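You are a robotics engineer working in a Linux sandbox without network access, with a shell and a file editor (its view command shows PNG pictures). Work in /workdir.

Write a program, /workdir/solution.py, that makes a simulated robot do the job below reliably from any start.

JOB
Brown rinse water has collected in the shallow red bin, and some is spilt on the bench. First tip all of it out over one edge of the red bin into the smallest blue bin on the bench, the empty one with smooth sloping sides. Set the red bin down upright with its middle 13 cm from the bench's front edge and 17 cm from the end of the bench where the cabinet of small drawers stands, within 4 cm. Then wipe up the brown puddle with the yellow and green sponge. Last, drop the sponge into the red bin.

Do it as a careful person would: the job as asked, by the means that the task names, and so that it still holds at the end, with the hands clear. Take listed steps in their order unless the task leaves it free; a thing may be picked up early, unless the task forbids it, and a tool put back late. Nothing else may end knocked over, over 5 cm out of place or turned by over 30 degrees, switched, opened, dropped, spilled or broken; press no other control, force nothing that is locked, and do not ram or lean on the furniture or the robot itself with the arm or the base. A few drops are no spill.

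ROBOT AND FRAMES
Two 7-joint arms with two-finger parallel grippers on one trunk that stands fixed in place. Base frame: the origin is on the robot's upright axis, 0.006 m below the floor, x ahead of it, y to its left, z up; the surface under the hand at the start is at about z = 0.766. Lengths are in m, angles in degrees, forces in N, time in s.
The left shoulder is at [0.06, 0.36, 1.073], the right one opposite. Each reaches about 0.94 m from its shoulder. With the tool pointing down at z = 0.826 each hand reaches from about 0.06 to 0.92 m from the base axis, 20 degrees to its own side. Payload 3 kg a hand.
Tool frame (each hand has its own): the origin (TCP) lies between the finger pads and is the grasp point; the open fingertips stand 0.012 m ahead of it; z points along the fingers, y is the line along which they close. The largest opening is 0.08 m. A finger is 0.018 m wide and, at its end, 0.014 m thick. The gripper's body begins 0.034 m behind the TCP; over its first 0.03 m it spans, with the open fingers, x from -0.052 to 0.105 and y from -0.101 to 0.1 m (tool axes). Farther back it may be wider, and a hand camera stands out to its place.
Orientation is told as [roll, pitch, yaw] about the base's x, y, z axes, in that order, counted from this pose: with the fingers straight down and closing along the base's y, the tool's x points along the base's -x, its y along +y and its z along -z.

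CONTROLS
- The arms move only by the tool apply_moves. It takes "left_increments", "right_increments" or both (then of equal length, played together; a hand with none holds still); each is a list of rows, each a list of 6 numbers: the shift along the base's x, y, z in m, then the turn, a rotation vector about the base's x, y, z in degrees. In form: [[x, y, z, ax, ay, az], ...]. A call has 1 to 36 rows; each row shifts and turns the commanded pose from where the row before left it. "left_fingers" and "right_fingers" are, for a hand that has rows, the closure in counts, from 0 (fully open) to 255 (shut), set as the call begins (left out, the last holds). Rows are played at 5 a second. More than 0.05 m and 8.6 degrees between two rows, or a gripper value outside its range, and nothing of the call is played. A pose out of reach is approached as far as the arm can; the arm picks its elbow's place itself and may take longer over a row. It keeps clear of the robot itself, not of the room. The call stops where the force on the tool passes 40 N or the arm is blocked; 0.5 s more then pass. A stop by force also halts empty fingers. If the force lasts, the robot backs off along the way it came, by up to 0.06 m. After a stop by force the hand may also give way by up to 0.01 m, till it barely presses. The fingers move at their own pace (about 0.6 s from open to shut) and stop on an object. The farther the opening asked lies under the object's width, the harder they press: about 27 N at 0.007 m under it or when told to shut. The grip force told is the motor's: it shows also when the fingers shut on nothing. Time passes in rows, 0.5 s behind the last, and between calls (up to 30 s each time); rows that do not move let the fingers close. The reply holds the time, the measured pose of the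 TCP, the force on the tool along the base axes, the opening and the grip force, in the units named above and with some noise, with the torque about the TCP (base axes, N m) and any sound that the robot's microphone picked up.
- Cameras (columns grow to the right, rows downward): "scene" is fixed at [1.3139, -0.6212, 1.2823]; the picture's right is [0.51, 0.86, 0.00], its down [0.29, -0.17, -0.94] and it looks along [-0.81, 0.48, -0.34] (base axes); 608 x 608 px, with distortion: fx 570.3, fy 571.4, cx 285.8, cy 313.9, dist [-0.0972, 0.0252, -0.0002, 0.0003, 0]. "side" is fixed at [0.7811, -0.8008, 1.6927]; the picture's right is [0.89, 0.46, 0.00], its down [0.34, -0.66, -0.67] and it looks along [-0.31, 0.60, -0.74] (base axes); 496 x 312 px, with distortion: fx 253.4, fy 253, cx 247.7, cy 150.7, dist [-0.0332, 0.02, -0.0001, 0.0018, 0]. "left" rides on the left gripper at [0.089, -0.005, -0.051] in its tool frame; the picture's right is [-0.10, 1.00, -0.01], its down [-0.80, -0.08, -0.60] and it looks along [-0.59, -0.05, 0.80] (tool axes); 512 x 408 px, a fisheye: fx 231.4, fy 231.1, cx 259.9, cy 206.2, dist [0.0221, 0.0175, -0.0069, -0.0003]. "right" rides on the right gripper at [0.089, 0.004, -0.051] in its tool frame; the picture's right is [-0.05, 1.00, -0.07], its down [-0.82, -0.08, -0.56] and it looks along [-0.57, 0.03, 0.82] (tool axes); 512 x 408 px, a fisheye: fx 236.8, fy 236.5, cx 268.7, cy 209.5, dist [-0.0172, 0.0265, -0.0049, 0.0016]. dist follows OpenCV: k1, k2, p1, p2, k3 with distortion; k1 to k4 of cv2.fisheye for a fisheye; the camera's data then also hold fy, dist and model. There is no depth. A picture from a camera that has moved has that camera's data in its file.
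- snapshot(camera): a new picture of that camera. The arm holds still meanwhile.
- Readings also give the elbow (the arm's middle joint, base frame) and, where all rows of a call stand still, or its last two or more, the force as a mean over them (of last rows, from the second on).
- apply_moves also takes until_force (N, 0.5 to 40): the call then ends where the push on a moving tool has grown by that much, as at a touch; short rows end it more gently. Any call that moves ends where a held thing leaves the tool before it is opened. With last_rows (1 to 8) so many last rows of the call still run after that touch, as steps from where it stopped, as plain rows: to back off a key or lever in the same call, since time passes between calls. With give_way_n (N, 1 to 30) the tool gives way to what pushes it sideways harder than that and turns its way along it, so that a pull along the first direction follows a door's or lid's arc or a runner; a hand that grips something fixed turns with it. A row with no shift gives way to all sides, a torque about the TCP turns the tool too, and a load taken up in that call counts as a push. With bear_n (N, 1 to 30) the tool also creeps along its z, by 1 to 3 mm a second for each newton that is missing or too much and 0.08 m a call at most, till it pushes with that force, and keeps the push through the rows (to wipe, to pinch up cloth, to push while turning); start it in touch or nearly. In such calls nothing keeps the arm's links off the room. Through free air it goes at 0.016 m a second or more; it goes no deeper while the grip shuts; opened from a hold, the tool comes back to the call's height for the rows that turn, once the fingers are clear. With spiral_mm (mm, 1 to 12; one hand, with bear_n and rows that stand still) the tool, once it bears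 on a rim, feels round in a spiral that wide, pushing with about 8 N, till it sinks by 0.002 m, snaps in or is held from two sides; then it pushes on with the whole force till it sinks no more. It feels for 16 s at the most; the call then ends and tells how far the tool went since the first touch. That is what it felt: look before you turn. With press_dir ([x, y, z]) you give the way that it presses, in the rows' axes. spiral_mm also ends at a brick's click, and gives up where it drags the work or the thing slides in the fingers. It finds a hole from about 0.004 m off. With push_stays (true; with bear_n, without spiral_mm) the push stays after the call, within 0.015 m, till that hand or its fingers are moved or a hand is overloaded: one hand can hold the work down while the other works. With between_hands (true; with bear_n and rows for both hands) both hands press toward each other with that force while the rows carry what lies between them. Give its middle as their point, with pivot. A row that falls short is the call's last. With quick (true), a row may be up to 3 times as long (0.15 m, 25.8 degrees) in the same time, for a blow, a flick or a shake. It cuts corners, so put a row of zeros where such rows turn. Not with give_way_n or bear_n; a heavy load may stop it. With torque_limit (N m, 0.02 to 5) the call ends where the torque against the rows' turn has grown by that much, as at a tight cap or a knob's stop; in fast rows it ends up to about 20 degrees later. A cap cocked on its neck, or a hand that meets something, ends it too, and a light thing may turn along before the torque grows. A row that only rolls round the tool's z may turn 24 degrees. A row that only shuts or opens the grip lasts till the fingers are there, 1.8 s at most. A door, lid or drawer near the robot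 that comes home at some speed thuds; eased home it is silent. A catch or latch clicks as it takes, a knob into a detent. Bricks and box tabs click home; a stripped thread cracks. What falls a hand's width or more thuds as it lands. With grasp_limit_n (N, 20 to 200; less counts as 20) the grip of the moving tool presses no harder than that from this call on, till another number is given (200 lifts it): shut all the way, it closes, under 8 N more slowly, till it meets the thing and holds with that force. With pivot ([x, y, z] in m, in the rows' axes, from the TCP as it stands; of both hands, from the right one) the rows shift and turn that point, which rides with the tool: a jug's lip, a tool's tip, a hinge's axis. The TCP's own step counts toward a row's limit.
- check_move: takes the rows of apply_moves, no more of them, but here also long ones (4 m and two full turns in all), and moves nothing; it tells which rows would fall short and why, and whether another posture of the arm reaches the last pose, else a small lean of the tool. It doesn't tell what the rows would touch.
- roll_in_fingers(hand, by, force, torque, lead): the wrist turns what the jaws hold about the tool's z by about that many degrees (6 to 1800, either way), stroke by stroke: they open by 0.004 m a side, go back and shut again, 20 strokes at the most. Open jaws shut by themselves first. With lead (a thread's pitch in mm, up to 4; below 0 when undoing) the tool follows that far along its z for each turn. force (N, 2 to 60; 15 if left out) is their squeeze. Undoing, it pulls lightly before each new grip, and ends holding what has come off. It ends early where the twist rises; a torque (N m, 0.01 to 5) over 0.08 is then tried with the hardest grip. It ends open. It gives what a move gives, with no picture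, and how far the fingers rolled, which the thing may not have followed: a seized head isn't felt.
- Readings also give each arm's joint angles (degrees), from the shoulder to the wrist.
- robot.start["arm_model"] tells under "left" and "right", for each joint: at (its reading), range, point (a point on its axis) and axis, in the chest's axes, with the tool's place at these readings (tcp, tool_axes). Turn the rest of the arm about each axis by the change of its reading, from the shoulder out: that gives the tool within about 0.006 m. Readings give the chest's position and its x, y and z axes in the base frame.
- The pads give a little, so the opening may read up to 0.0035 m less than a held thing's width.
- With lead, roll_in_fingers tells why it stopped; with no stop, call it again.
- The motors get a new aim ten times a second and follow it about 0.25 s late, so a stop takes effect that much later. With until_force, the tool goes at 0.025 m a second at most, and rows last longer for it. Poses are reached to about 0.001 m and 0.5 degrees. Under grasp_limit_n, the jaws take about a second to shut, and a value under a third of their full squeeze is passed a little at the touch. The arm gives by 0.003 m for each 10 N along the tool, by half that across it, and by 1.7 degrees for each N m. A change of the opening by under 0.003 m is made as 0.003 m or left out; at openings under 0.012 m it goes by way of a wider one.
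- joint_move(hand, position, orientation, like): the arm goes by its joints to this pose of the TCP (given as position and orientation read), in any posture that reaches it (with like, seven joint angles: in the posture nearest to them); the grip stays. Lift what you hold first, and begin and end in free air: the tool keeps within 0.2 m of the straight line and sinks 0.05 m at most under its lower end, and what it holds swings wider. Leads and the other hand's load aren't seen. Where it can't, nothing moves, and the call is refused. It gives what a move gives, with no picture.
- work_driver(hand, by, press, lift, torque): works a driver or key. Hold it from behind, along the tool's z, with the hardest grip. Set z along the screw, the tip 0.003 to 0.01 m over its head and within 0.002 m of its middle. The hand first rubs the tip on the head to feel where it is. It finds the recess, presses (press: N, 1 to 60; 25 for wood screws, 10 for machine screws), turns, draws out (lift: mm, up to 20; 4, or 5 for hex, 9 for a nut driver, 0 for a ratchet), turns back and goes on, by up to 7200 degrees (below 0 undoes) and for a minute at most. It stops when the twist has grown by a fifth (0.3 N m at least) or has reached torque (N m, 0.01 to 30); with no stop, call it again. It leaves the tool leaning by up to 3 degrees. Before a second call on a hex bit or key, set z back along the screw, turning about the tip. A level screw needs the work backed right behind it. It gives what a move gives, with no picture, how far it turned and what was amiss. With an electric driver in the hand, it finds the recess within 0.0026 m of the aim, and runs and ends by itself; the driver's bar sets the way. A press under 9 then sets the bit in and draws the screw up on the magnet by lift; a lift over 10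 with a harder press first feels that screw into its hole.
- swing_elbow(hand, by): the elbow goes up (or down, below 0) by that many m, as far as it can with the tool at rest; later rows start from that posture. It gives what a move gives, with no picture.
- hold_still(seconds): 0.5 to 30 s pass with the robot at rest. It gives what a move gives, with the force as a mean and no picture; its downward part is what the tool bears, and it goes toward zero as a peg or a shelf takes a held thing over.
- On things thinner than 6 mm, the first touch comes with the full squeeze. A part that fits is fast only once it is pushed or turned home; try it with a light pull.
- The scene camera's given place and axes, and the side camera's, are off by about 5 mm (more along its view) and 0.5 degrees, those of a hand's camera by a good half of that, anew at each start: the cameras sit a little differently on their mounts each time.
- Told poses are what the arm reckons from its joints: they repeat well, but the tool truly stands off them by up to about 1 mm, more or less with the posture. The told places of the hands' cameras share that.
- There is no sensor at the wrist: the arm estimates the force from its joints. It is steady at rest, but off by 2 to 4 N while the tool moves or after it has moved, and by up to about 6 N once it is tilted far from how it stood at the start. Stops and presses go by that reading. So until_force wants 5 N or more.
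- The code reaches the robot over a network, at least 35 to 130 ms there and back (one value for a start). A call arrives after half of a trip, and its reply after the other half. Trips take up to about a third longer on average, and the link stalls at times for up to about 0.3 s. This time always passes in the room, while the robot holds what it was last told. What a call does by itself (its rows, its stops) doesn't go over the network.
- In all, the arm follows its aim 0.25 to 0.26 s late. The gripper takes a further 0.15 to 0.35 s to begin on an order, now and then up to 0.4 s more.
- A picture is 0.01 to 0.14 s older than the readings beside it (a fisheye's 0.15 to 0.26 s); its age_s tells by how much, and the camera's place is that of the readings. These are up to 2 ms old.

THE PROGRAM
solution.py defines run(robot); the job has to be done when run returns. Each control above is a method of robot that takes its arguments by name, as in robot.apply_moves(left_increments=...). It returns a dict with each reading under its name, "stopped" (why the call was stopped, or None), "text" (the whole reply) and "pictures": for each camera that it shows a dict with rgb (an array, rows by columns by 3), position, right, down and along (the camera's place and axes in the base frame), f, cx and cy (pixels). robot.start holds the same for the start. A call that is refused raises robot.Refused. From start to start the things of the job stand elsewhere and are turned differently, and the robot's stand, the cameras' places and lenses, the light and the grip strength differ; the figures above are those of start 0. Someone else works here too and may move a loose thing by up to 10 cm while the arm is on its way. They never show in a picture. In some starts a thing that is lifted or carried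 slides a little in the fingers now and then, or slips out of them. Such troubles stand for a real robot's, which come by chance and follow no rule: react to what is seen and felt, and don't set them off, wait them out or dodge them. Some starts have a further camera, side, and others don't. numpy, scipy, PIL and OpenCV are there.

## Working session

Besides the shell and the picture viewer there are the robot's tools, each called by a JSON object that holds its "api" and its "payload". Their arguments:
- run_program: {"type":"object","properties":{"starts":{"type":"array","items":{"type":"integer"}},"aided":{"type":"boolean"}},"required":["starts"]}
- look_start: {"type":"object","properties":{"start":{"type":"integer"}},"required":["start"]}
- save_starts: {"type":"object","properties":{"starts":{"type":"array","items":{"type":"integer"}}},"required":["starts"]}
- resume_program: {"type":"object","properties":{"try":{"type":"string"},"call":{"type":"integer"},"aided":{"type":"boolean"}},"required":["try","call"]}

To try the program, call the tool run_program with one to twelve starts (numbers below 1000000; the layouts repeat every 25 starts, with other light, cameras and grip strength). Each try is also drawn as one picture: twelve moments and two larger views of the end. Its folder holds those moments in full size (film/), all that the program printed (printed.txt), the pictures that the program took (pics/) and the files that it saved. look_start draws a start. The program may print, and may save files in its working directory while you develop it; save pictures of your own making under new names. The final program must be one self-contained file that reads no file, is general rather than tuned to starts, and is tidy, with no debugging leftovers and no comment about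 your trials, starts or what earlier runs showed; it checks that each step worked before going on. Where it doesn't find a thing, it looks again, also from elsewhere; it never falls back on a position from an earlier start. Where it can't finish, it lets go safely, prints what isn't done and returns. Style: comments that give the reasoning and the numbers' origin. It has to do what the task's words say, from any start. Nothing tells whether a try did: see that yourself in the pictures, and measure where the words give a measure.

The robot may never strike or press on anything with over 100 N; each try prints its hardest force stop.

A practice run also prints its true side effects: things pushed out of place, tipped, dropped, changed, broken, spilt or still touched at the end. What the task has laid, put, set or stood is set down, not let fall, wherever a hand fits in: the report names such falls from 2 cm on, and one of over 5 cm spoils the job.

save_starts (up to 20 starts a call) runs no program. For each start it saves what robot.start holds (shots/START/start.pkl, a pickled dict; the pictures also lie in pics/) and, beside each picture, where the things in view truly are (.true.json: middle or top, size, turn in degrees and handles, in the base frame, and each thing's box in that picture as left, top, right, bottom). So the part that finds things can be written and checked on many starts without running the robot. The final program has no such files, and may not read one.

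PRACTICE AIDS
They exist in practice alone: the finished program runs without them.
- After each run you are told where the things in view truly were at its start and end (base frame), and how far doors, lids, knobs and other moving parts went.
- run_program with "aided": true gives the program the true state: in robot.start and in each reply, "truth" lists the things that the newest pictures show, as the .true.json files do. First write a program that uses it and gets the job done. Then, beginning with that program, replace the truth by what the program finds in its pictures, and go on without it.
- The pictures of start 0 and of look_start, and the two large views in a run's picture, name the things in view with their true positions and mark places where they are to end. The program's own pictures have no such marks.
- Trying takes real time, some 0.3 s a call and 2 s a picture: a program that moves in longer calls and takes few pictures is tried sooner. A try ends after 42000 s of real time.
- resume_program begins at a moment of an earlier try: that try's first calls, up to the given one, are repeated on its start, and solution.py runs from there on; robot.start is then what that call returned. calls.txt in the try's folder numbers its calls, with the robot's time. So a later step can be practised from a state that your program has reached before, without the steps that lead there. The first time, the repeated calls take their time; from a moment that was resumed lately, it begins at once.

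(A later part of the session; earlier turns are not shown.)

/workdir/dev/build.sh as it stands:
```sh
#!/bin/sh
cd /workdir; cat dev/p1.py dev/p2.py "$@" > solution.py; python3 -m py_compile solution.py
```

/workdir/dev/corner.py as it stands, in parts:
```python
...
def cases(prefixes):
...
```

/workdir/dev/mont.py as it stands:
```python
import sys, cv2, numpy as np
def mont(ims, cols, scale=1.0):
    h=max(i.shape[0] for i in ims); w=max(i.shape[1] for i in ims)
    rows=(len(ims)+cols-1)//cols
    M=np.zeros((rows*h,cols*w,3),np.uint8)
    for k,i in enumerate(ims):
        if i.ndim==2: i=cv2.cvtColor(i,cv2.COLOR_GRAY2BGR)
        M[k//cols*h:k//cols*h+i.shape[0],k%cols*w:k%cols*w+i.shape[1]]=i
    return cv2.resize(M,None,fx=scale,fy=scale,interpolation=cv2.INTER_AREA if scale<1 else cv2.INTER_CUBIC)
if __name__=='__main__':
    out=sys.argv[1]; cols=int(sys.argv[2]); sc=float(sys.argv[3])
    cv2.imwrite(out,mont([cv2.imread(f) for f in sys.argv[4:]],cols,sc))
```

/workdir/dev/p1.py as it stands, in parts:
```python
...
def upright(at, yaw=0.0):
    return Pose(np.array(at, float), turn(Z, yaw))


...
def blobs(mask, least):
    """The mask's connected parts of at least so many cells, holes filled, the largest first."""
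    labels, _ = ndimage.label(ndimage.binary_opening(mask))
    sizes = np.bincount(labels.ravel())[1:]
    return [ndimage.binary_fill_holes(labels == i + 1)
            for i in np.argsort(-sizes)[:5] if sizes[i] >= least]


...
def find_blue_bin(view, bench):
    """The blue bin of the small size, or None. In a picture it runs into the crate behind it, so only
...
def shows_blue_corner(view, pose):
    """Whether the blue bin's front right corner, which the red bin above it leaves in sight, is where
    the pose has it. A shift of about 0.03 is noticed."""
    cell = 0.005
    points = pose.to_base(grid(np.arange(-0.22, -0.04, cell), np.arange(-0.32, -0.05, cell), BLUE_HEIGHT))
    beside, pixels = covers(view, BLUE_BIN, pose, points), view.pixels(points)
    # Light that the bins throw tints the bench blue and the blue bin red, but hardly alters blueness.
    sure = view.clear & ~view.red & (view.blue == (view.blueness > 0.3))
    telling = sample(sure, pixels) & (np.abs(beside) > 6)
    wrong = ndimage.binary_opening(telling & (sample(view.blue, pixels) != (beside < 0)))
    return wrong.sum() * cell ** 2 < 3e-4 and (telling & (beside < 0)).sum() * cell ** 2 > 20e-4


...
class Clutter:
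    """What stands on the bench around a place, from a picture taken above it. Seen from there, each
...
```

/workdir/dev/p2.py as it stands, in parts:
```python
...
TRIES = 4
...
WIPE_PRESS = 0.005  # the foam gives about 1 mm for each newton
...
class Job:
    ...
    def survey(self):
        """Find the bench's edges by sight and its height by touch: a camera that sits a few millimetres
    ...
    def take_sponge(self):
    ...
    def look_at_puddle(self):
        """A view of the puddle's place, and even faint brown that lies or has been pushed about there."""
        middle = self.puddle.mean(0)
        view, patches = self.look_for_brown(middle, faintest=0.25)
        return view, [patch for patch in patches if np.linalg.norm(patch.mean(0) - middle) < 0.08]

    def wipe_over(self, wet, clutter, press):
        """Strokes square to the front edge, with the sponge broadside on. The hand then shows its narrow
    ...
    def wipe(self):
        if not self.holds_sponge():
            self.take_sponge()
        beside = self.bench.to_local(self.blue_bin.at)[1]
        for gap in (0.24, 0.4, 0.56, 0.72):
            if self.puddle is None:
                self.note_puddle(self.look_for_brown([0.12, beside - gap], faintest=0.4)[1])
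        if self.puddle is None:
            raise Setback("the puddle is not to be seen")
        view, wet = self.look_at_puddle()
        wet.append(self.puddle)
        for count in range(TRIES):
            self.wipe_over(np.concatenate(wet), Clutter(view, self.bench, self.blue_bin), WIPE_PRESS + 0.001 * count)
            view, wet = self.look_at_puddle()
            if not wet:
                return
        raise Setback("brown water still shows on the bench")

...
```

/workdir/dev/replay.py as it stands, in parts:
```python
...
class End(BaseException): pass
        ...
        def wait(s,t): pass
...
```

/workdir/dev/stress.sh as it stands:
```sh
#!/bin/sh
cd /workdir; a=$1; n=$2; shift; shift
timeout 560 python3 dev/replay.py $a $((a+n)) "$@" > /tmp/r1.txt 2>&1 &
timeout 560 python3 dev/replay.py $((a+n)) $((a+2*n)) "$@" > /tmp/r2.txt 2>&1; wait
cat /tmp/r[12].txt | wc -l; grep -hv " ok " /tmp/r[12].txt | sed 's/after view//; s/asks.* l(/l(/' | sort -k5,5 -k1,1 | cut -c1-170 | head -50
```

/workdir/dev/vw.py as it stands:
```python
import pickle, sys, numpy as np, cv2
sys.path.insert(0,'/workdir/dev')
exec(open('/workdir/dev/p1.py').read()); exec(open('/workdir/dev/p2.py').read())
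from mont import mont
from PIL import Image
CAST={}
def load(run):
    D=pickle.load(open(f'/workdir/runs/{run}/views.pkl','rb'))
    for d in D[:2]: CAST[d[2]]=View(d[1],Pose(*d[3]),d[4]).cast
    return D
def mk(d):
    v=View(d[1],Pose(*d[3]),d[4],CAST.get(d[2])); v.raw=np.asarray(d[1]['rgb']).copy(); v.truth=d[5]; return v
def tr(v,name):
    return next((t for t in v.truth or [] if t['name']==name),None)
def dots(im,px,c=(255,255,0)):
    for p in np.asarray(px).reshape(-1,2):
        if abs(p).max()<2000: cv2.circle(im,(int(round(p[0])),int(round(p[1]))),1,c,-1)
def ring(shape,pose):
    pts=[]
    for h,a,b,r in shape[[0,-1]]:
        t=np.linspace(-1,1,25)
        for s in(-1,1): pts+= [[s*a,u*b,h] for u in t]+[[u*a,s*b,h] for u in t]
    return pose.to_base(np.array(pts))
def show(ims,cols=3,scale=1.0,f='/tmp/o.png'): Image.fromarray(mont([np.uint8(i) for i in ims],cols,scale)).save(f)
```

{"api": "resume_program", "payload": {"try": "033_start181", "call": 28, "aided": true}}

```text
start 181: the program ran to its end; ended at 198 s after 81 calls; force stops 0; side effects: none; picture: runs/035_start181/film.png
truly, at the start (base frame, m): red reject bin middle [0.6, 0.359, 0.807], turned -89.0 degrees; small blue parts bin middle [0.587, -0.107, 0.834], turned -101.0 degrees; packing bench front top [0.55, -0.464, 0.769], turned -97.0 degrees; sponge middle [0.48, -0.585, 0.785]
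truly, at the end (base frame, m): red reject bin middle [0.637, 0.339, 0.807], turned -97.0 degrees; small blue parts bin middle [0.587, -0.107, 0.834], turned -101.0 degrees; packing bench front top [0.55, -0.464, 0.769], turned -97.0 degrees; sponge middle [0.634, 0.279, 0.789]; ring gauge middle [0.702, -0.452, 0.776], turned -100.0 degrees; scale power key middle [0.788, 0.261, 0.833], slid to -0.0 (shut 0.0, open 0.002); tare key middle [0.809, 0.302, 0.833], slid to -0.0 (shut 0.0, open 0.002); no-go ring gauge middle [0.735, -0.587, 0.776], turned -101.0 degrees; steel shaft middle [0.865, -0.312, 0.788], turned -14.0 degrees; steel shaft middle [0.889, -0.334, 0.788], turned -12.0 degrees; steel shaft middle [0.897, -0.295, 0.788], turned -7.0 degrees; parts scale middle [0.923, 0.299, 0.814], turned -117.0 degrees; steel shaft middle [0.881, -0.231, 0.792], turned -4.0 degrees; steel shaft middle [0.901, -0.279, 0.788], turned -9.0 degrees; steel shaft middle [0.91, -0.265, 0.793], turned -8.0 degrees; steel shaft middle [0.923, -0.509, 0.802], turned -14.0 degrees
truly, parts that move: tare key slides from 0 (shut) to 2 (open) mm: -0 at the start, -0 to -0 on the way, -0 at the end; scale power key slides from 0 (shut) to 2 (open) mm: -0 at the start, -0 to -0 on the way, -0 at the end
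Trying to tip the water into the blue bin: the red bin has slid in the fingers.
The job is done.
```

```bash
cd /workdir && head -30 runs/035_start181/log.txt | cut -c1-220; python3 - <<'EOF'
exec(open('/workdir/dev/vw.py').read())
D0=load('033_start181'); D=pickle.load(open('runs/035_start181/views.pkl','rb'))
a,b=mk(D0[-1]),mk(D[0])
was, now = blobs(a.red, 10000), ndimage.binary_fill_holes(b.red)
print(ndimage.binary_opening(was[0] & ~now, iterations=2).sum()/was[0].sum())
print(len(D))
show([a.raw,b.raw]+[D[i][1]['rgb'] for i in (2,11,12,len(D)-1)],3)
EOF
```

```text
1 empty>check_seat snap left view 0
      TRUE red reject bin [0.596, 0.359, 0.947] -88.0 4
      TRUE small blue parts bin [0.587, -0.107, 0.834] -101.0 0
      TRUE sponge [0.48, -0.585, 0.785] None None
2 t=47.3 (64) empty>check_seat>set_down l [0.5357, 0.3563, 0.9949] [0.4, 0.3, -88.5] F [-0.6, -0.2, -3.1] w 0.0031 g 21.8 q [-3, -7, 3, 138, 0, 48, -88]  
3 t=49.3 (148) empty>check_seat>set_down l [0.5357, 0.3575, 0.864] [-0.2, -0.1, -88.4] F [-1.2, -0.1, -3.2] w 0.0031 g 21.8 q [-3, 10, 3, 142, -1, 28, -88]  
4 t=51.4 (177) empty>check_seat>set_down l [0.5356, 0.3577, 0.8491] [0.0, -0.1, -88.4] F [-0.9, 0.4, -1.6] w 0.0029 g 22.0 q [-3, 12, 3, 142, -1, 26, -87] STOP stopped in row 8 (left hand): the force on the tool changed 
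5 t=52.5 (126) empty>check_seat>set_down l [0.5357, 0.3577, 0.8488] [0.0, -0.1, -88.4] F [-1.1, 0.3, 0.6] w 0.0299 g 0.1 q [-3, 12, 3, 142, -1, 26, -87]  
6 t=54.3 (172) empty>check_seat>set_down l [0.5354, 0.3574, 0.9896] [0.0, -0.1, -88.4] F [0.0, 0.2, -0.1] w 0.0299 g 0.1 q [-3, -6, 3, 139, 1, 47, -88]  
7 t=57.4 (296) empty>empty>find_blue_bin r [0.5841, -0.1597, 1.1896] [0.1, 19.7, 0.1] F [-1.5, 0.3, 1.5] w 0.0797 g 0.0 q [9, 14, 10, 81, 4, 104, 20]  
8 empty>empty>find_blue_bin snap right view 1
      TRUE red reject bin [0.599, 0.359, 0.807] -88.0 0
    fit_shape [0.5847, -0.1111, 0.7694] yaw -11.0 tilt 0.0 share 0.98
    find_blue_bin ('[0.5847, -0.1111, 0.7694] yaw -11.0 tilt 0.0', None)
9 t=61.0 (331) empty>empty r [0.3928, -0.5409, 1.2201] [30.0, 0.2, 0.2] F [0.9, -0.8, -0.8] w 0.0797 g 0.1 q [-12, -24, -24, 119, 16, 99, -32]  
10 t=64.3 (324) empty>empty>take>aim_at>find l [0.5988, 0.3586, 1.0684] [0.1, 27.9, 0.4] F [-0.6, -0.8, -0.6] w 0.0299 g 0.1 q [-2, 17, 2, 94, 0, 97, 1]  
11 empty>empty>take>aim_at>find snap left view 2
    fit_shape [0.6013, 0.3588, 0.7691] yaw 1.5 tilt 0.0 share 1.00
12 t=67.8 (321) empty>empty>take>aim_at l [0.6004, 0.4094, 1.0241] [0.1, 0.4, -88.8] F [-0.6, -0.4, 0.2] w 0.0299 g 0.0 q [-9, 2, 4, 123, -1, 54, -94]  
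13 empty>empty>take>aim_at snap left view 3
    fit_shape [0.5978, 0.3568, 0.7696] yaw 1.8 tilt 0.0 share 1.00
    fit_shape [0.5983, 0.3599, 0.7697] yaw 1.7 tilt 0.0 share 1.00
14 t=68.7 (80) empty>empty>take>aim_at l [0.6005, 0.4092, 1.0243] [0.1, 0.4, -88.8] F [-0.5, -0.5, 0.2] w 0.0299 g 0.0 q [-9, 2, 4, 123, -1, 54, -93]  
15 t=70.0 (128) empty>empty>take>aim_at l [0.5347, 0.3579, 0.8706] [0.3, -0.2, -88.3] F [0.3, -1.6, 0.9] w 0.0299 g 0.0 q [-6, 8, 6, 143, -1, 29, -87]  
16 empty>empty>take>aim_at snap left view 4
    fit_shape [0.5982, 0.3597, 0.7695] yaw 1.8 tilt 0.0 share 1.00
17 t=72.9 (278) empty>empty>take l [0.5349, 0.3575, 0.8194] [-0.2, 0.0, -88.3] F [-0.5, -0.9, 1.4] w 0.0299 g 0.1 q [-5, 16, 5, 142, -4, 22, -85]  
18 empty>empty>take snap left view 5
19 t=74.1 (123) empty>empty>take>centre_wall l [0.5348, 0.3576, 0.8191] [-0.2, 0.0, -88.3] F [-0.6, -0.8, 1.2] w 0.011 g 0.1 q [-5, 17, 5, 142, -4, 22, -85]  
20 t=76.3 (203) empty>empty>take>centre_wall l [0.5275, 0.358, 0.8189] [-0.2, 0.0, -88.3] F [1.6, -0.5, -0.5] w 0.011 g 0.6 q [-5, 16, 5, 143, -4, 21, -85]  
0.19678123484166032
23
```

View /tmp/o.png

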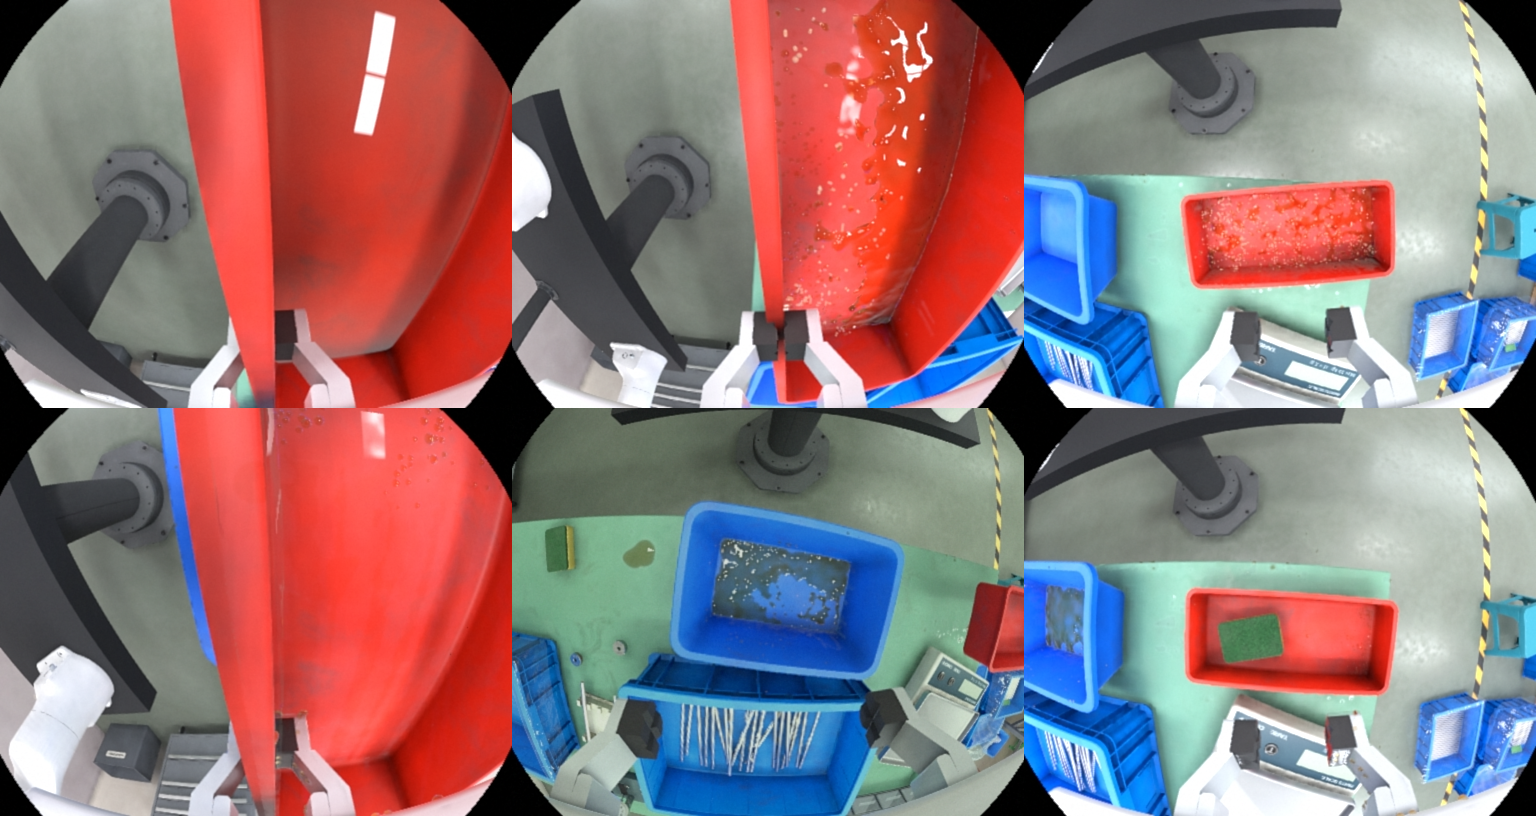

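```bash
cd /workdir && cat dev/corner.py; sh dev/stress.sh 0 3 033 034
```

```text
exec(open('/workdir/dev/vw.py').read())
import glob,os,re
def cases(prefixes):
    for path in sorted(sum((glob.glob('/workdir/runs/%s*'%a) for a in prefixes),[])):
        if not os.path.exists(path+'/log.txt'): continue
        run=os.path.basename(path); D=load(run); P=None
        for l in open(path+'/log.txt'):
            m=re.search(r"find_blue_bin \('(\[[^\]]*\]) yaw (\S+)",l)
            if m: P=upright(eval(m[1]),float(m[2]))
            m=re.search(r'^\d+ empty snap right view (\d+)',l)
            if m: yield run,mk(D[int(m[1])]),P; break
def parts(view,pose):
    cell = 0.005
    points = pose.to_base(grid(np.arange(-0.22, -0.04, cell), np.arange(-0.32, -0.05, cell), BLUE_HEIGHT))
    beside, pixels = covers(view, BLUE_BIN, pose, points), view.pixels(points)
    telling = sample(view.clear & ~view.red, pixels) & (np.abs(beside) > 6)
    wrong = ndimage.binary_opening(telling & (sample(view.blue, pixels) != (beside < 0)))
    return pixels,beside,telling,wrong
if __name__=='__main__':
    ims=[]
    for run,v,P in cases(sys.argv[1:]):
        pixels,beside,telling,wrong=parts(v,P); w=wrong.sum()*.25
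        print(run,'wrong',w,'inside',(telling&(beside<0)).sum()*.25,P.at.round(3),round(P.yaw),tr(v,'small blue parts bin')['centre'])
        if w>0.5:
            im=v.raw.copy(); dots(im,pixels[telling][::5],(0,255,0)); dots(im,pixels[wrong]); ims+=[v.raw,im]
    if ims: show(ims[:6],2,1.3)
84
033_start151 5000151 FAIL  13 (empty>find_blue_bin): l(-0.20,-0.22,202,bl 0.1,nz 2.8) r(-0.12,0.03,235,bl 0.4,nz 0.6) 14 1
033_start151 2000151 FAIL  19 (wipe>look_at_puddle>look_for_brown): l(-0.27,0.02,183,bl 0.4,nz 2.6) r(-0.38,-0.17,235,bl 0.3,nz 1.7) 20 1
```

```bash
cd /workdir && cat dev/rshow.py; python3 dev/rshow.py 033_start151:5000151 033_start151:2000151 033_start151:0:13 033_start151:0:19
```

```text
__name__='x'
exec(open('/workdir/dev/replay.py').read())
ims=[]
for a in sys.argv[1:]:
    run,sd,*k=a.split(':'); res,info,S=replay(run,int(sd)); print(a,res,info)
    v=S['views'][int(k[0]) if k else -1]; im=v.raw.copy()
    for m,c in ((v.blue,(255,255,0)),(v.red,(0,255,255))): im[m&~ndimage.binary_erosion(m)]=c
    ims.append(im); S.clear(); gc.collect()
show(ims,3)
033_start151:5000151 after view 13 (empty>find_blue_bin): asks empty>find_blue_bin  l(-0.20,-0.22,202,bl 0.1,nz 2.8) r(-0.12,0.03,235,bl 0.4,nz 0.6)
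033_start151:2000151 after view 19 (wipe>look_at_puddle>look_for_brown): asks wipe>look_at_puddle>look_for_brown  l(-0.27,0.02,183,bl 0.4,nz 2.6) r(-0.38,-0.17,235,bl 0.3,nz 1.7)
033_start151:0:13 None  l(-0.19,-0.18,138,bl 0.0,nz 0.0) r(-0.39,0.02,235,bl 0.0,nz 0.0)
033_start151:0:19 None  l(-0.19,-0.18,138,bl 0.0,nz 0.0) r(-0.39,0.02,235,bl 0.0,nz 0.0)
```

View /tmp/o.png

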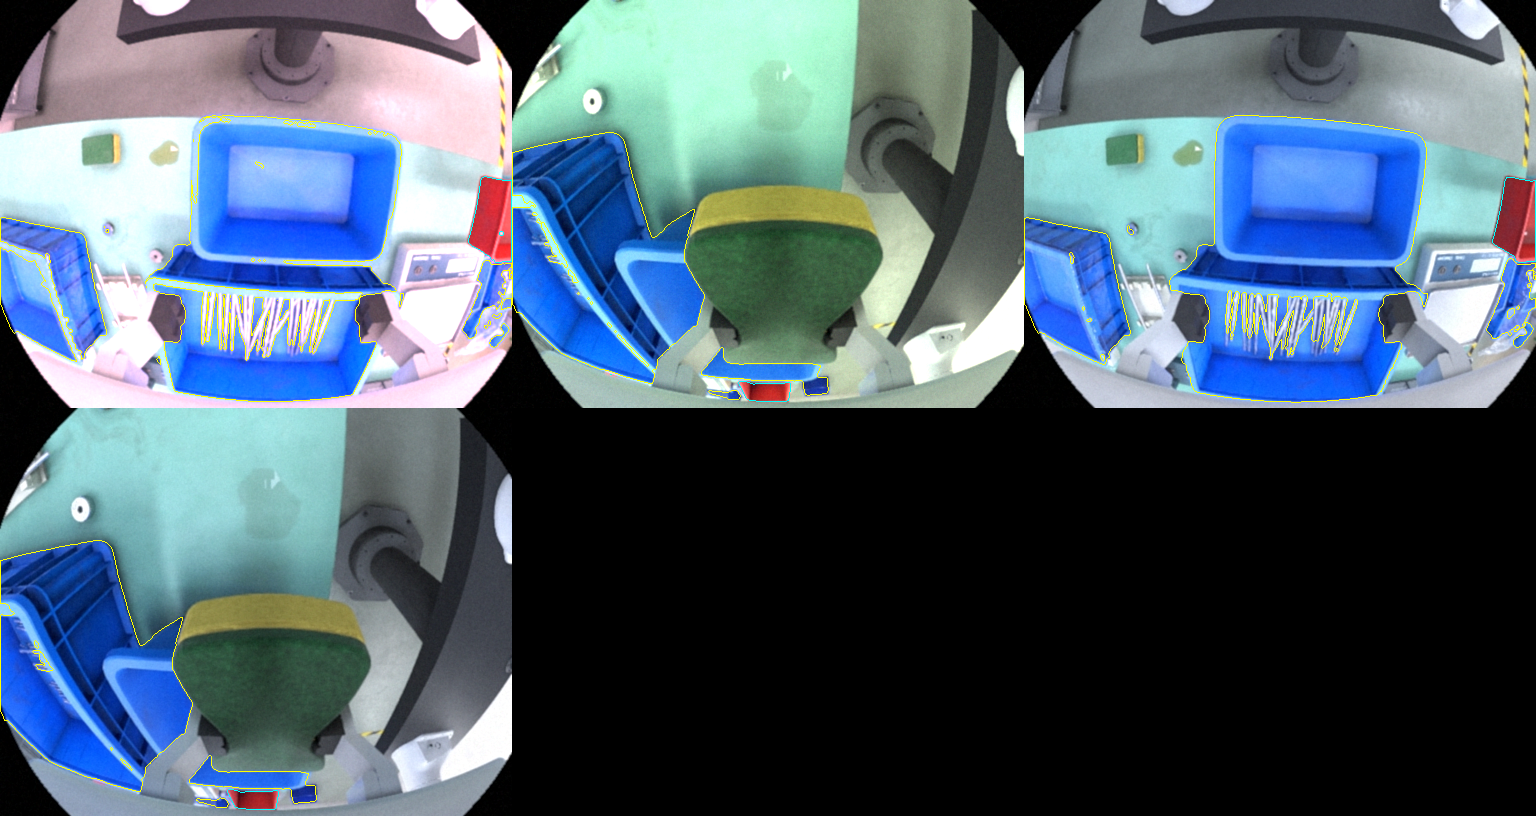

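```bash
cd /workdir && grep -l wipe dev/e*.py; cat > dev/e6.py <<'EOF'

# experiment: only the sponge, five rounds of wiping, a look after each
def _real_run(robot):
    job=Job(robot); job.survey(); job.find_blue_bin(); job.take_sponge()
    view, wet = job.look_at_puddle(); wet.append(job.puddle); wet=np.concatenate(wet)
    for count in range(5):
        job.wipe_over(wet, Clutter(view, job.bench, job.blue_bin), WIPE_PRESS + 0.001 * count)
        view,_=job.look_at_puddle()
EOF
sh dev/build.sh dev/dbg.py dev/e6.py
```

```text
dev/exp1.py
```

{"api": "run_program", "payload": {"starts": [151,154,4032], "aided": true}}

```text
start 151: the program ran to its end; ended at 134 s after 62 calls; force stops 0; side effects: sponge is still touched; picture: runs/036_start151/film.png
truly, at the start (base frame, m): red reject bin middle [0.546, 0.387, 0.798], turned -94.0 degrees; small blue parts bin middle [0.543, -0.071, 0.826], turned -93.0 degrees; packing bench front top [0.515, -0.412, 0.761], turned -95.0 degrees; sponge middle [0.454, -0.496, 0.777]; tare key middle [0.725, 0.271, 0.825], slid to -0.0 (shut 0.0, open 0.002); scale power key middle [0.722, 0.225, 0.825], slid to -0.0 (shut 0.0, open 0.002)
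truly, at the end (base frame, m): red reject bin middle [0.546, 0.387, 0.798], turned -94.0 degrees; small blue parts bin middle [0.543, -0.071, 0.826], turned -93.0 degrees; packing bench front top [0.515, -0.412, 0.761], turned -95.0 degrees; sponge middle [0.48, -0.28, 0.966]; ring gauge middle [0.704, -0.374, 0.768], turned -140.0 degrees; no-go ring gauge middle [0.644, -0.501, 0.768], turned -120.0 degrees; steel shaft middle [0.825, -0.25, 0.779], turned -12.0 degrees; steel shaft middle [0.85, -0.271, 0.779], turned -10.0 degrees; tare key middle [0.725, 0.271, 0.825], slid to -0.0 (shut 0.0, open 0.002); steel shaft middle [0.838, -0.168, 0.784], turned -2.0 degrees; steel shaft middle [0.856, -0.232, 0.779], turned -5.0 degrees; steel shaft middle [0.86, -0.216, 0.779], turned -7.0 degrees; steel shaft middle [0.839, -0.442, 0.793], turned 8.0 degrees; steel shaft middle [0.869, -0.201, 0.785], turned -6.0 degrees; blue shaft crate middle [0.86, -0.114, 0.841], turned -95.0 degrees
truly, parts that move: tare key slides from 0 (shut) to 2 (open) mm: -0 at the start, -0 to -0 on the way, -0 at the end; scale power key slides from 0 (shut) to 2 (open) mm: -0 at the start, -0 to -0 on the way, -0 at the end

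start 154: the program ran to its end; ended at 132 s after 62 calls; force stops 0; side effects: sponge is still touched; picture: runs/036_start154/film.png
truly, at the start (base frame, m): red reject bin middle [0.562, 0.344, 0.799], turned -60.0 degrees; small blue parts bin middle [0.542, -0.114, 0.826], turned -98.0 degrees; packing bench front top [0.514, -0.468, 0.762], turned -95.0 degrees; sponge middle [0.607, -0.419, 0.778]; tare key middle [0.776, 0.225, 0.826], slid to -0.0 (shut 0.0, open 0.002); scale power key middle [0.774, 0.179, 0.826], slid to -0.0 (shut 0.0, open 0.002)
truly, at the end (base frame, m): red reject bin middle [0.562, 0.344, 0.799], turned -60.0 degrees; small blue parts bin middle [0.542, -0.114, 0.826], turned -98.0 degrees; packing bench front top [0.514, -0.468, 0.762], turned -95.0 degrees; sponge middle [0.482, -0.338, 0.967]; ring gauge middle [0.669, -0.5, 0.768], turned -125.0 degrees; no-go ring gauge middle [0.637, -0.569, 0.768], turned -143.0 degrees; steel shaft middle [0.825, -0.309, 0.78], turned -12.0 degrees; steel shaft middle [0.85, -0.33, 0.78], turned -11.0 degrees; steel shaft middle [0.838, -0.227, 0.784], turned -2.0 degrees; steel shaft middle [0.856, -0.291, 0.78], turned -5.0 degrees; steel shaft middle [0.861, -0.275, 0.78], turned -8.0 degrees; steel shaft middle [0.853, -0.471, 0.794], turned -9.0 degrees; steel shaft middle [0.869, -0.26, 0.785], turned -7.0 degrees; blue shaft crate middle [0.862, -0.173, 0.841], turned -95.0 degrees
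truly, parts that move: tare key slides from 0 (shut) to 2 (open) mm: -0 at the start, -0 to -0 on the way, -0 at the end; scale power key slides from 0 (shut) to 2 (open) mm: -0 at the start, -0 to -0 on the way, -0 at the end

start 4032: the program ran to its end; ended at 133 s after 62 calls; force stops 0; side effects: sponge is still touched; picture: runs/036_start4032/film.png
truly, at the start (base frame, m): red reject bin middle [0.493, 0.32, 0.805], turned -110.0 degrees; small blue parts bin middle [0.542, -0.029, 0.833], turned -91.0 degrees; packing bench front top [0.558, -0.378, 0.768], turned -87.0 degrees; sponge middle [0.493, -0.455, 0.784]; scale power key middle [0.719, 0.288, 0.832], slid to -0.0 (shut 0.0, open 0.002); tare key middle [0.721, 0.334, 0.832], slid to -0.0 (shut 0.0, open 0.002)
truly, at the end (base frame, m): red reject bin middle [0.493, 0.32, 0.805], turned -110.0 degrees; small blue parts bin middle [0.542, -0.029, 0.833], turned -91.0 degrees; packing bench front top [0.558, -0.378, 0.768], turned -87.0 degrees; sponge middle [0.507, -0.257, 0.972]; no-go ring gauge middle [0.709, -0.421, 0.775], turned -101.0 degrees; ring gauge middle [0.751, -0.36, 0.775], turned -130.0 degrees; tare key middle [0.721, 0.334, 0.832], slid to -0.0 (shut 0.0, open 0.002); steel shaft middle [0.843, -0.176, 0.786], turned -4.0 degrees; scale power key middle [0.719, 0.288, 0.832], slid to -0.0 (shut 0.0, open 0.002); steel shaft middle [0.871, -0.193, 0.786], turned -2.0 degrees; parts scale middle [0.825, 0.379, 0.813], turned -93.0 degrees; steel shaft middle [0.845, -0.094, 0.791], turned 6.0 degrees; steel shaft middle [0.872, -0.154, 0.786], turned 3.0 degrees; steel shaft middle [0.874, -0.138, 0.786], turned 1.0 degrees; steel shaft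 middle [0.88, -0.122, 0.791], turned 1.0 degrees; blue shaft crate middle [0.86, -0.037, 0.848], turned -87.0 degrees
truly, parts that move: scale power key slides from 0 (shut) to 2 (open) mm: -0 at the start, -0 to -0 on the way, -0 at the end; tare key slides from 0 (shut) to 2 (open) mm: -0 at the start, -0 to -0 on the way, -0 at the end
```

```bash
cd /workdir && python3 - <<'EOF'
exec(open('/workdir/dev/vw.py').read())
ims=[]
for run in ('036_start151','036_start154','036_start4032'):
    D=load(run); V=[mk(d) for d in D[-6:]]
    for v in V: ims.append(v.raw[20:190,170:370])
show(ims,6,1.25)
EOF
```

```text
(no output)
```

View /tmp/o.png

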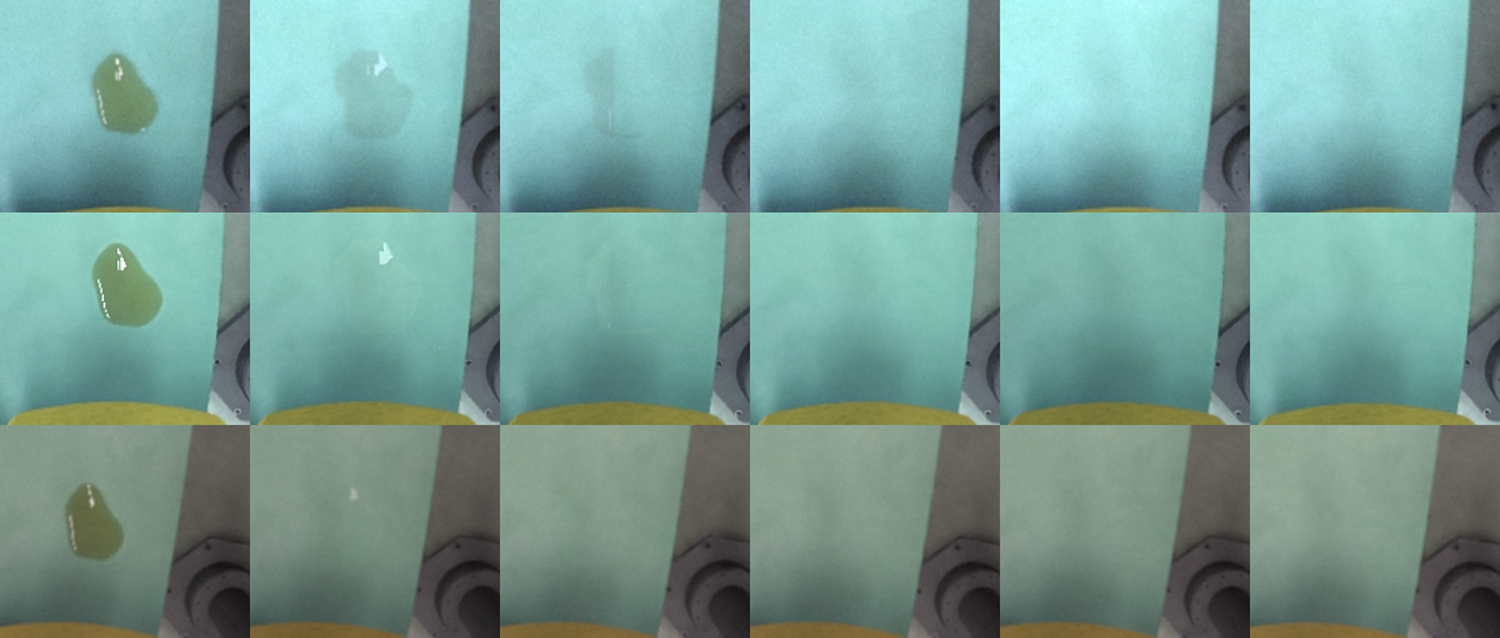

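```bash
cd /workdir && cat > dev/e7.py <<'EOF'

# experiment: only the sponge, one round of wiping, then waiting
def _real_run(robot):
    job=Job(robot); job.survey(); job.find_blue_bin(); job.take_sponge()
    view, wet = job.look_at_puddle(); wet.append(job.puddle); wet=np.concatenate(wet)
    job.wipe_over(wet, Clutter(view, job.bench, job.blue_bin), WIPE_PRESS)
    for count in range(5):
        view,_=job.look_at_puddle()
        job.right.wait(16)
EOF
sh dev/build.sh dev/dbg.py dev/e7.py; grep wipe_over runs/036_start151/log.txt | cut -c1-170
```

```text
23 t=40.4 (3) wipe_over r [0.546, -0.3436, 0.9818] [0.2, -0.1, 86.2] F [-1.9, 2.0, -1.4] w 0.0378 g 6.3 q [1, -3, 1, 137, 0, 47, -84]  
24 t=42.2 (6) wipe_over r [0.5458, -0.3431, 0.8055] [-0.2, 0.0, 85.6] F [1.2, 2.9, -0.6] w 0.0378 g 5.9 q [1, 20, 1, 140, -1, 20, -83]  
25 t=43.7 (4) wipe_over r [0.5463, -0.3427, 0.7891] [-0.4, 0.0, 85.7] F [0.4, 0.9, 3.5] w 0.0381 g 7.1 q [1, 22, 1, 139, -2, 18, -82]  
26 t=49.1 (16) wipe_over r [0.4509, -0.3456, 0.7854] [-0.4, -0.1, 86.1] F [4.5, 1.2, 2.6] w 0.0381 g 7.4 q [-1, 15, 2, 156, -3, 9, -82]  
27 t=54.6 (17) wipe_over r [0.5168, -0.3317, 0.7853] [0.4, 0.0, 86.1] F [-2.7, 3.1, 5.2] w 0.0381 g 7.5 q [1, 20, 2, 144, -2, 16, -81]  
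28 t=55.9 (4) wipe_over r [0.5167, -0.331, 0.8132] [0.3, 0.0, 86.1] F [-0.6, 4.2, -2.3] w 0.0378 g 5.7 q [1, 16, 3, 145, -2, 20, -81]  
31 t=59.3 (4) wipe_over r [0.5463, -0.3431, 0.9815] [-0.1, 0.0, 85.6] F [-1.2, 2.7, -1.7] w 0.0378 g 6.4 q [-1, -3, 2, 137, 0, 46, -84]  
32 t=61.1 (6) wipe_over r [0.5447, -0.3427, 0.8059] [-0.1, 0.1, 86.0] F [0.3, 1.8, 0.6] w 0.0378 g 6.2 q [0, 20, 2, 140, -2, 21, -82]  
33 t=62.8 (5) wipe_over r [0.5472, -0.343, 0.7878] [-0.2, 0.0, 86.0] F [0.3, 3.7, 5.0] w 0.0381 g 7.3 q [0, 23, 2, 139, -3, 18, -82]  
34 t=68.2 (14) wipe_over r [0.4509, -0.3457, 0.785] [-0.2, -0.1, 85.5] F [4.5, 2.0, 6.0] w 0.0381 g 7.8 q [-2, 15, 3, 156, -4, 9, -80]  
35 t=73.7 (15) wipe_over r [0.5158, -0.3331, 0.7846] [0.4, 0.0, 85.6] F [-4.0, 1.2, 4.6] w 0.0381 g 7.7 q [0, 21, 3, 144, -3, 16, -80]  
36 t=74.9 (4) wipe_over r [0.5158, -0.334, 0.811] [0.3, 0.0, 85.5] F [0.3, 2.6, -2.5] w 0.0378 g 5.8 q [-1, 16, 4, 145, -3, 19, -80]  
39 t=78.4 (3) wipe_over r [0.5457, -0.3439, 0.9822] [0.2, -0.2, 86.0] F [0.9, 1.7, -1.1] w 0.0378 g 6.0 q [-2, -4, 4, 137, 1, 47, -85]  
40 t=80.2 (5) wipe_over r [0.5454, -0.343, 0.8051] [-0.2, 0.0, 85.5] F [1.8, 2.1, -1.1] w 0.0378 g 6.4 q [-1, 20, 3, 140, -3, 20, -81]  
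41 t=81.8 (5) wipe_over r [0.5472, -0.3426, 0.7874] [-0.4, 0.0, 86.0] F [0.2, 1.3, 5.2] w 0.0381 g 7.9 q [-1, 23, 3, 139, -4, 18, -81]  
42 t=87.3 (13) wipe_over r [0.4513, -0.3462, 0.7842] [-0.3, 0.2, 86.0] F [5.1, 2.0, 4.5] w 0.0381 g 8.2 q [0, 15, 1, 156, -3, 9, -81]  
43 t=92.7 (14) wipe_over r [0.5159, -0.3335, 0.784] [0.5, 0.2, 85.9] F [-2.9, 2.4, 8.0] w 0.0381 g 7.4 q [2, 21, 1, 144, -2, 16, -81]  
44 t=94.0 (3) wipe_over r [0.5163, -0.3342, 0.8109] [0.3, 0.2, 85.9] F [0.9, 0.1, -2.1] w 0.0378 g 6.7 q [1, 16, 2, 145, -2, 20, -81]  
47 t=97.4 (3) wipe_over r [0.5463, -0.3433, 0.9821] [-0.1, -0.5, 85.9] F [-0.1, 2.4, 0.8] w 0.0378 g 6.3 q [0, -4, 2, 137, 1, 46, -85]  
48 t=99.2 (5) wipe_over r [0.5455, -0.3431, 0.8052] [-0.2, 0.1, 85.9] F [1.9, 1.7, 0.6] w 0.0378 g 6.7 q [0, 20, 1, 140, -2, 20, -82]  
49 t=100.9 (5) wipe_over r [0.5469, -0.3435, 0.7861] [0.1, 0.0, 85.9] F [0.3, 3.7, 6.8] w 0.0381 g 8.3 q [0, 23, 2, 138, -2, 19, -83]  
50 t=106.3 (15) wipe_over r [0.4519, -0.3459, 0.783] [-0.4, 0.0, 85.8] F [5.0, 4.0, 8.2] w 0.0381 g 7.8 q [-1, 15, 2, 156, -4, 8, -81]  
51 t=111.8 (15) wipe_over r [0.5155, -0.3336, 0.7827] [0.4, 0.1, 85.7] F [-6.1, 4.4, 7.9] w 0.0381 g 8.4 q [1, 21, 2, 144, -2, 16, -80]  
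52 t=113.0 (3) wipe_over r [0.5159, -0.3337, 0.8092] [0.2, 0.1, 85.7] F [1.1, 1.4, -2.7] w 0.0378 g 6.5 q [1, 16, 2, 145, -2, 19, -81]  
55 t=116.6 (3) wipe_over r [0.5462, -0.3439, 0.9818] [-0.2, 0.2, 85.7] F [0.2, 1.8, -1.2] w 0.0378 g 5.7 q [0, -4, 2, 137, 0, 46, -84]  
56 t=118.5 (5) wipe_over r [0.5451, -0.3424, 0.8056] [-0.2, -0.3, 86.2] F [0.0, 4.1, -1.3] w 0.0378 g 6.5 q [-1, 20, 2, 140, -1, 20, -83]  
57 t=120.1 (4) wipe_over r [0.5466, -0.343, 0.7862] [0.0, 0.1, 85.8] F [-0.4, 1.1, 5.3] w 0.0381 g 7.7 q [0, 23, 2, 139, -2, 18, -82]  
58 t=125.6 (15) wipe_over r [0.4524, -0.3461, 0.7826] [-0.5, 0.1, 85.7] F [5.8, 3.2, 7.5] w 0.0381 g 8.5 q [1, 15, 0, 156, -2, 8, -82]  
59 t=131.0 (14) wipe_over r [0.5162, -0.3333, 0.7818] [0.4, 0.1, 85.7] F [-6.4, 1.8, 7.8] w 0.0384 g 8.6 q [2, 21, 1, 144, -1, 16, -82]  
60 t=132.2 (4) wipe_over r [0.5166, -0.3333, 0.8079] [0.2, 0.1, 85.7] F [0.2, 2.0, -2.5] w 0.0378 g 6.2 q [2, 16, 1, 145, -1, 19, -82]  
```

{"api": "run_program", "payload": {"starts": [151,154], "aided": true}}

```text
start 151: the program ran to its end; ended at 147 s after 43 calls; force stops 0; side effects: sponge is still touched; picture: runs/037_start151/film.png
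truly, at the start (base frame, m): red reject bin middle [0.546, 0.387, 0.798], turned -94.0 degrees; small blue parts bin middle [0.543, -0.071, 0.826], turned -93.0 degrees; packing bench front top [0.515, -0.412, 0.761], turned -95.0 degrees; sponge middle [0.454, -0.496, 0.777]; tare key middle [0.725, 0.271, 0.825], slid to -0.0 (shut 0.0, open 0.002); scale power key middle [0.722, 0.225, 0.825], slid to -0.0 (shut 0.0, open 0.002)
truly, at the end (base frame, m): red reject bin middle [0.546, 0.387, 0.798], turned -94.0 degrees; small blue parts bin middle [0.543, -0.071, 0.826], turned -93.0 degrees; packing bench front top [0.515, -0.412, 0.761], turned -95.0 degrees; sponge middle [0.48, -0.28, 0.966]; ring gauge middle [0.704, -0.374, 0.768], turned -140.0 degrees; no-go ring gauge middle [0.644, -0.501, 0.768], turned -120.0 degrees; steel shaft middle [0.825, -0.25, 0.779], turned -12.0 degrees; steel shaft middle [0.85, -0.271, 0.779], turned -10.0 degrees; tare key middle [0.725, 0.271, 0.825], slid to -0.0 (shut 0.0, open 0.002); steel shaft middle [0.838, -0.168, 0.784], turned -2.0 degrees; steel shaft middle [0.856, -0.232, 0.779], turned -5.0 degrees; steel shaft middle [0.86, -0.216, 0.779], turned -7.0 degrees; steel shaft middle [0.839, -0.442, 0.793], turned 8.0 degrees; steel shaft middle [0.869, -0.201, 0.785], turned -6.0 degrees; blue shaft crate middle [0.86, -0.114, 0.841], turned -95.0 degrees
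truly, parts that move: tare key slides from 0 (shut) to 2 (open) mm: -0 at the start, -0 to -0 on the way, -0 at the end; scale power key slides from 0 (shut) to 2 (open) mm: -0 at the start, -0 to -0 on the way, -0 at the end

start 154: the program ran to its end; ended at 145 s after 43 calls; force stops 0; side effects: sponge is still touched; picture: runs/037_start154/film.png
truly, at the start (base frame, m): red reject bin middle [0.562, 0.344, 0.799], turned -60.0 degrees; small blue parts bin middle [0.542, -0.114, 0.826], turned -98.0 degrees; packing bench front top [0.514, -0.468, 0.762], turned -95.0 degrees; sponge middle [0.607, -0.419, 0.778]; tare key middle [0.776, 0.225, 0.826], slid to -0.0 (shut 0.0, open 0.002); scale power key middle [0.774, 0.179, 0.826], slid to -0.0 (shut 0.0, open 0.002)
truly, at the end (base frame, m): red reject bin middle [0.562, 0.344, 0.799], turned -60.0 degrees; small blue parts bin middle [0.542, -0.114, 0.826], turned -98.0 degrees; packing bench front top [0.514, -0.468, 0.762], turned -95.0 degrees; sponge middle [0.483, -0.337, 0.966]; ring gauge middle [0.669, -0.5, 0.768], turned -125.0 degrees; no-go ring gauge middle [0.637, -0.569, 0.768], turned -143.0 degrees; steel shaft middle [0.825, -0.309, 0.78], turned -12.0 degrees; steel shaft middle [0.85, -0.33, 0.78], turned -11.0 degrees; steel shaft middle [0.838, -0.227, 0.784], turned -2.0 degrees; steel shaft middle [0.856, -0.291, 0.78], turned -5.0 degrees; steel shaft middle [0.861, -0.275, 0.78], turned -8.0 degrees; steel shaft middle [0.853, -0.471, 0.794], turned -9.0 degrees; steel shaft middle [0.869, -0.26, 0.785], turned -7.0 degrees; blue shaft crate middle [0.862, -0.173, 0.841], turned -95.0 degrees; steel shaft middle [0.872, -0.22, 0.79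], turned -5.0 degrees
truly, parts that move: tare key slides from 0 (shut) to 2 (open) mm: -0 at the start, -0 to -0 on the way, -0 at the end; scale power key slides from 0 (shut) to 2 (open) mm: -0 at the start, -0 to -0 on the way, -0 at the end
```

```bash
cd /workdir && python3 - <<'EOF'
exec(open('/workdir/dev/vw.py').read())
ims=[]
for run in ('037_start151','037_start154'):
    D=load(run); V=[mk(d) for d in D[-6:]]
    for v in V: ims.append(v.raw[20:190,170:370])
show(ims,6,1.25)
EOF
```

```text
(no output)
```

View /tmp/o.png

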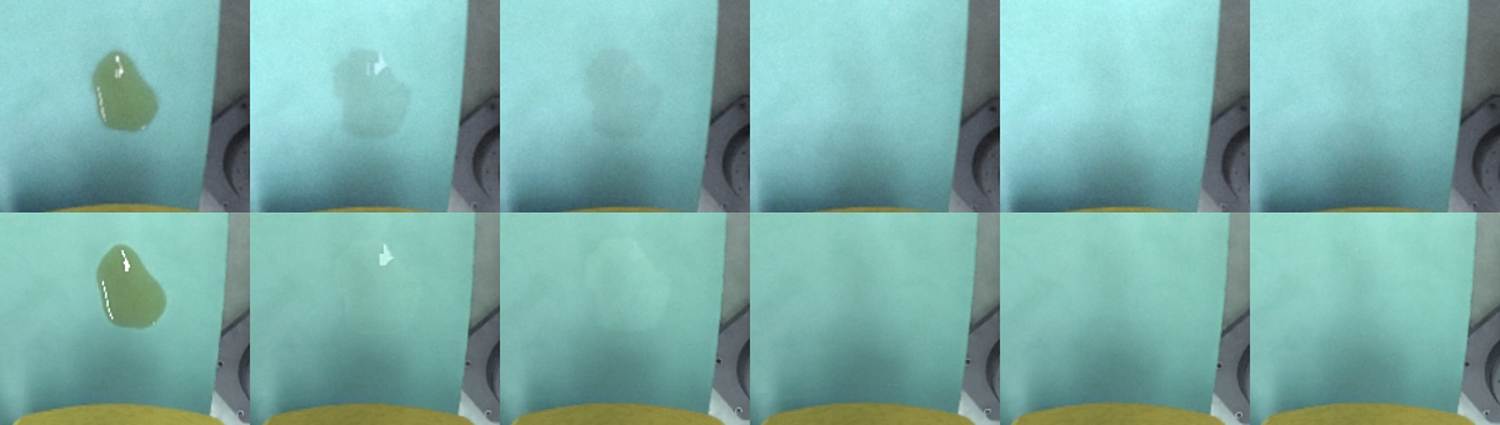

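```bash
cd /workdir && python3 - <<'EOF'
p='dev/p2.py'; s=open(p).read()
old='''        view, wet = self.look_at_puddle()
        wet.append(self.puddle)
        for count in range(TRIES):
            self.wipe_over(np.concatenate(wet), Clutter(view, self.bench, self.blue_bin), WIPE_PRESS + 0.001 * count)
            view, wet = self.look_at_puddle()
            if not wet:
                return
'''
new='''        view, wet = self.look_at_puddle()
        for count in range(TRIES):
            clutter = Clutter(view, self.bench, self.blue_bin)
            self.wipe_over(np.concatenate([self.puddle, *wet]), clutter, WIPE_PRESS + 0.001 * count)
            view, wet = self.look_at_puddle()
            if count and not wet:  # the first round leaves a film that is too thin to look brown
                return
'''
assert old in s; open(p,'w').write(s.replace(old,new))
EOF
python3 - <<'EOF'
__name__='x'
exec(open('/workdir/dev/corner.py').read())
sh=[(0,0),(-.03,0),(-.04,0),(-.05,0),(-.06,0),(.03,0),(.04,0),(.05,0),(0,.03),(0,.04),(0,.05),(0,-.03),(0,-.04),(0,-.05)]
R=[]
for run,v,P in cases(['033','034','025']):
    R.append([not shows_blue_corner(v,P@upright([x,y,0])) for x,y in sh])
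for s,r in zip(sh,np.array(R).T): print(s,r.sum(),len(r))
EOF
```

```text
(0, 0) 0 24
(-0.03, 0) 6 24
(-0.04, 0) 24 24
(-0.05, 0) 24 24
(-0.06, 0) 24 24
(0.03, 0) 24 24
(0.04, 0) 24 24
(0.05, 0) 24 24
(0, 0.03) 14 24
(0, 0.04) 24 24
(0, 0.05) 24 24
(0, -0.03) 0 24
(0, -0.04) 17 24
(0, -0.05) 24 24
```

```bash
cd /workdir && sed -i 's/the pose has it. A shift of about 0.03 is noticed/the pose has it. A shift of about 0.04 is noticed/' dev/p1.py && sh dev/build.sh && wc -l solution.py && awk 'length>120' solution.py | wc -l && grep -nE "truth|open\(|pickle|DEV" solution.py; python3 -m pyflakes solution.py 2>&1 | head; cp solution.py dev/clean_v2.py
```

```text
1180 solution.py
0
python3.13: No module named pyflakes
```

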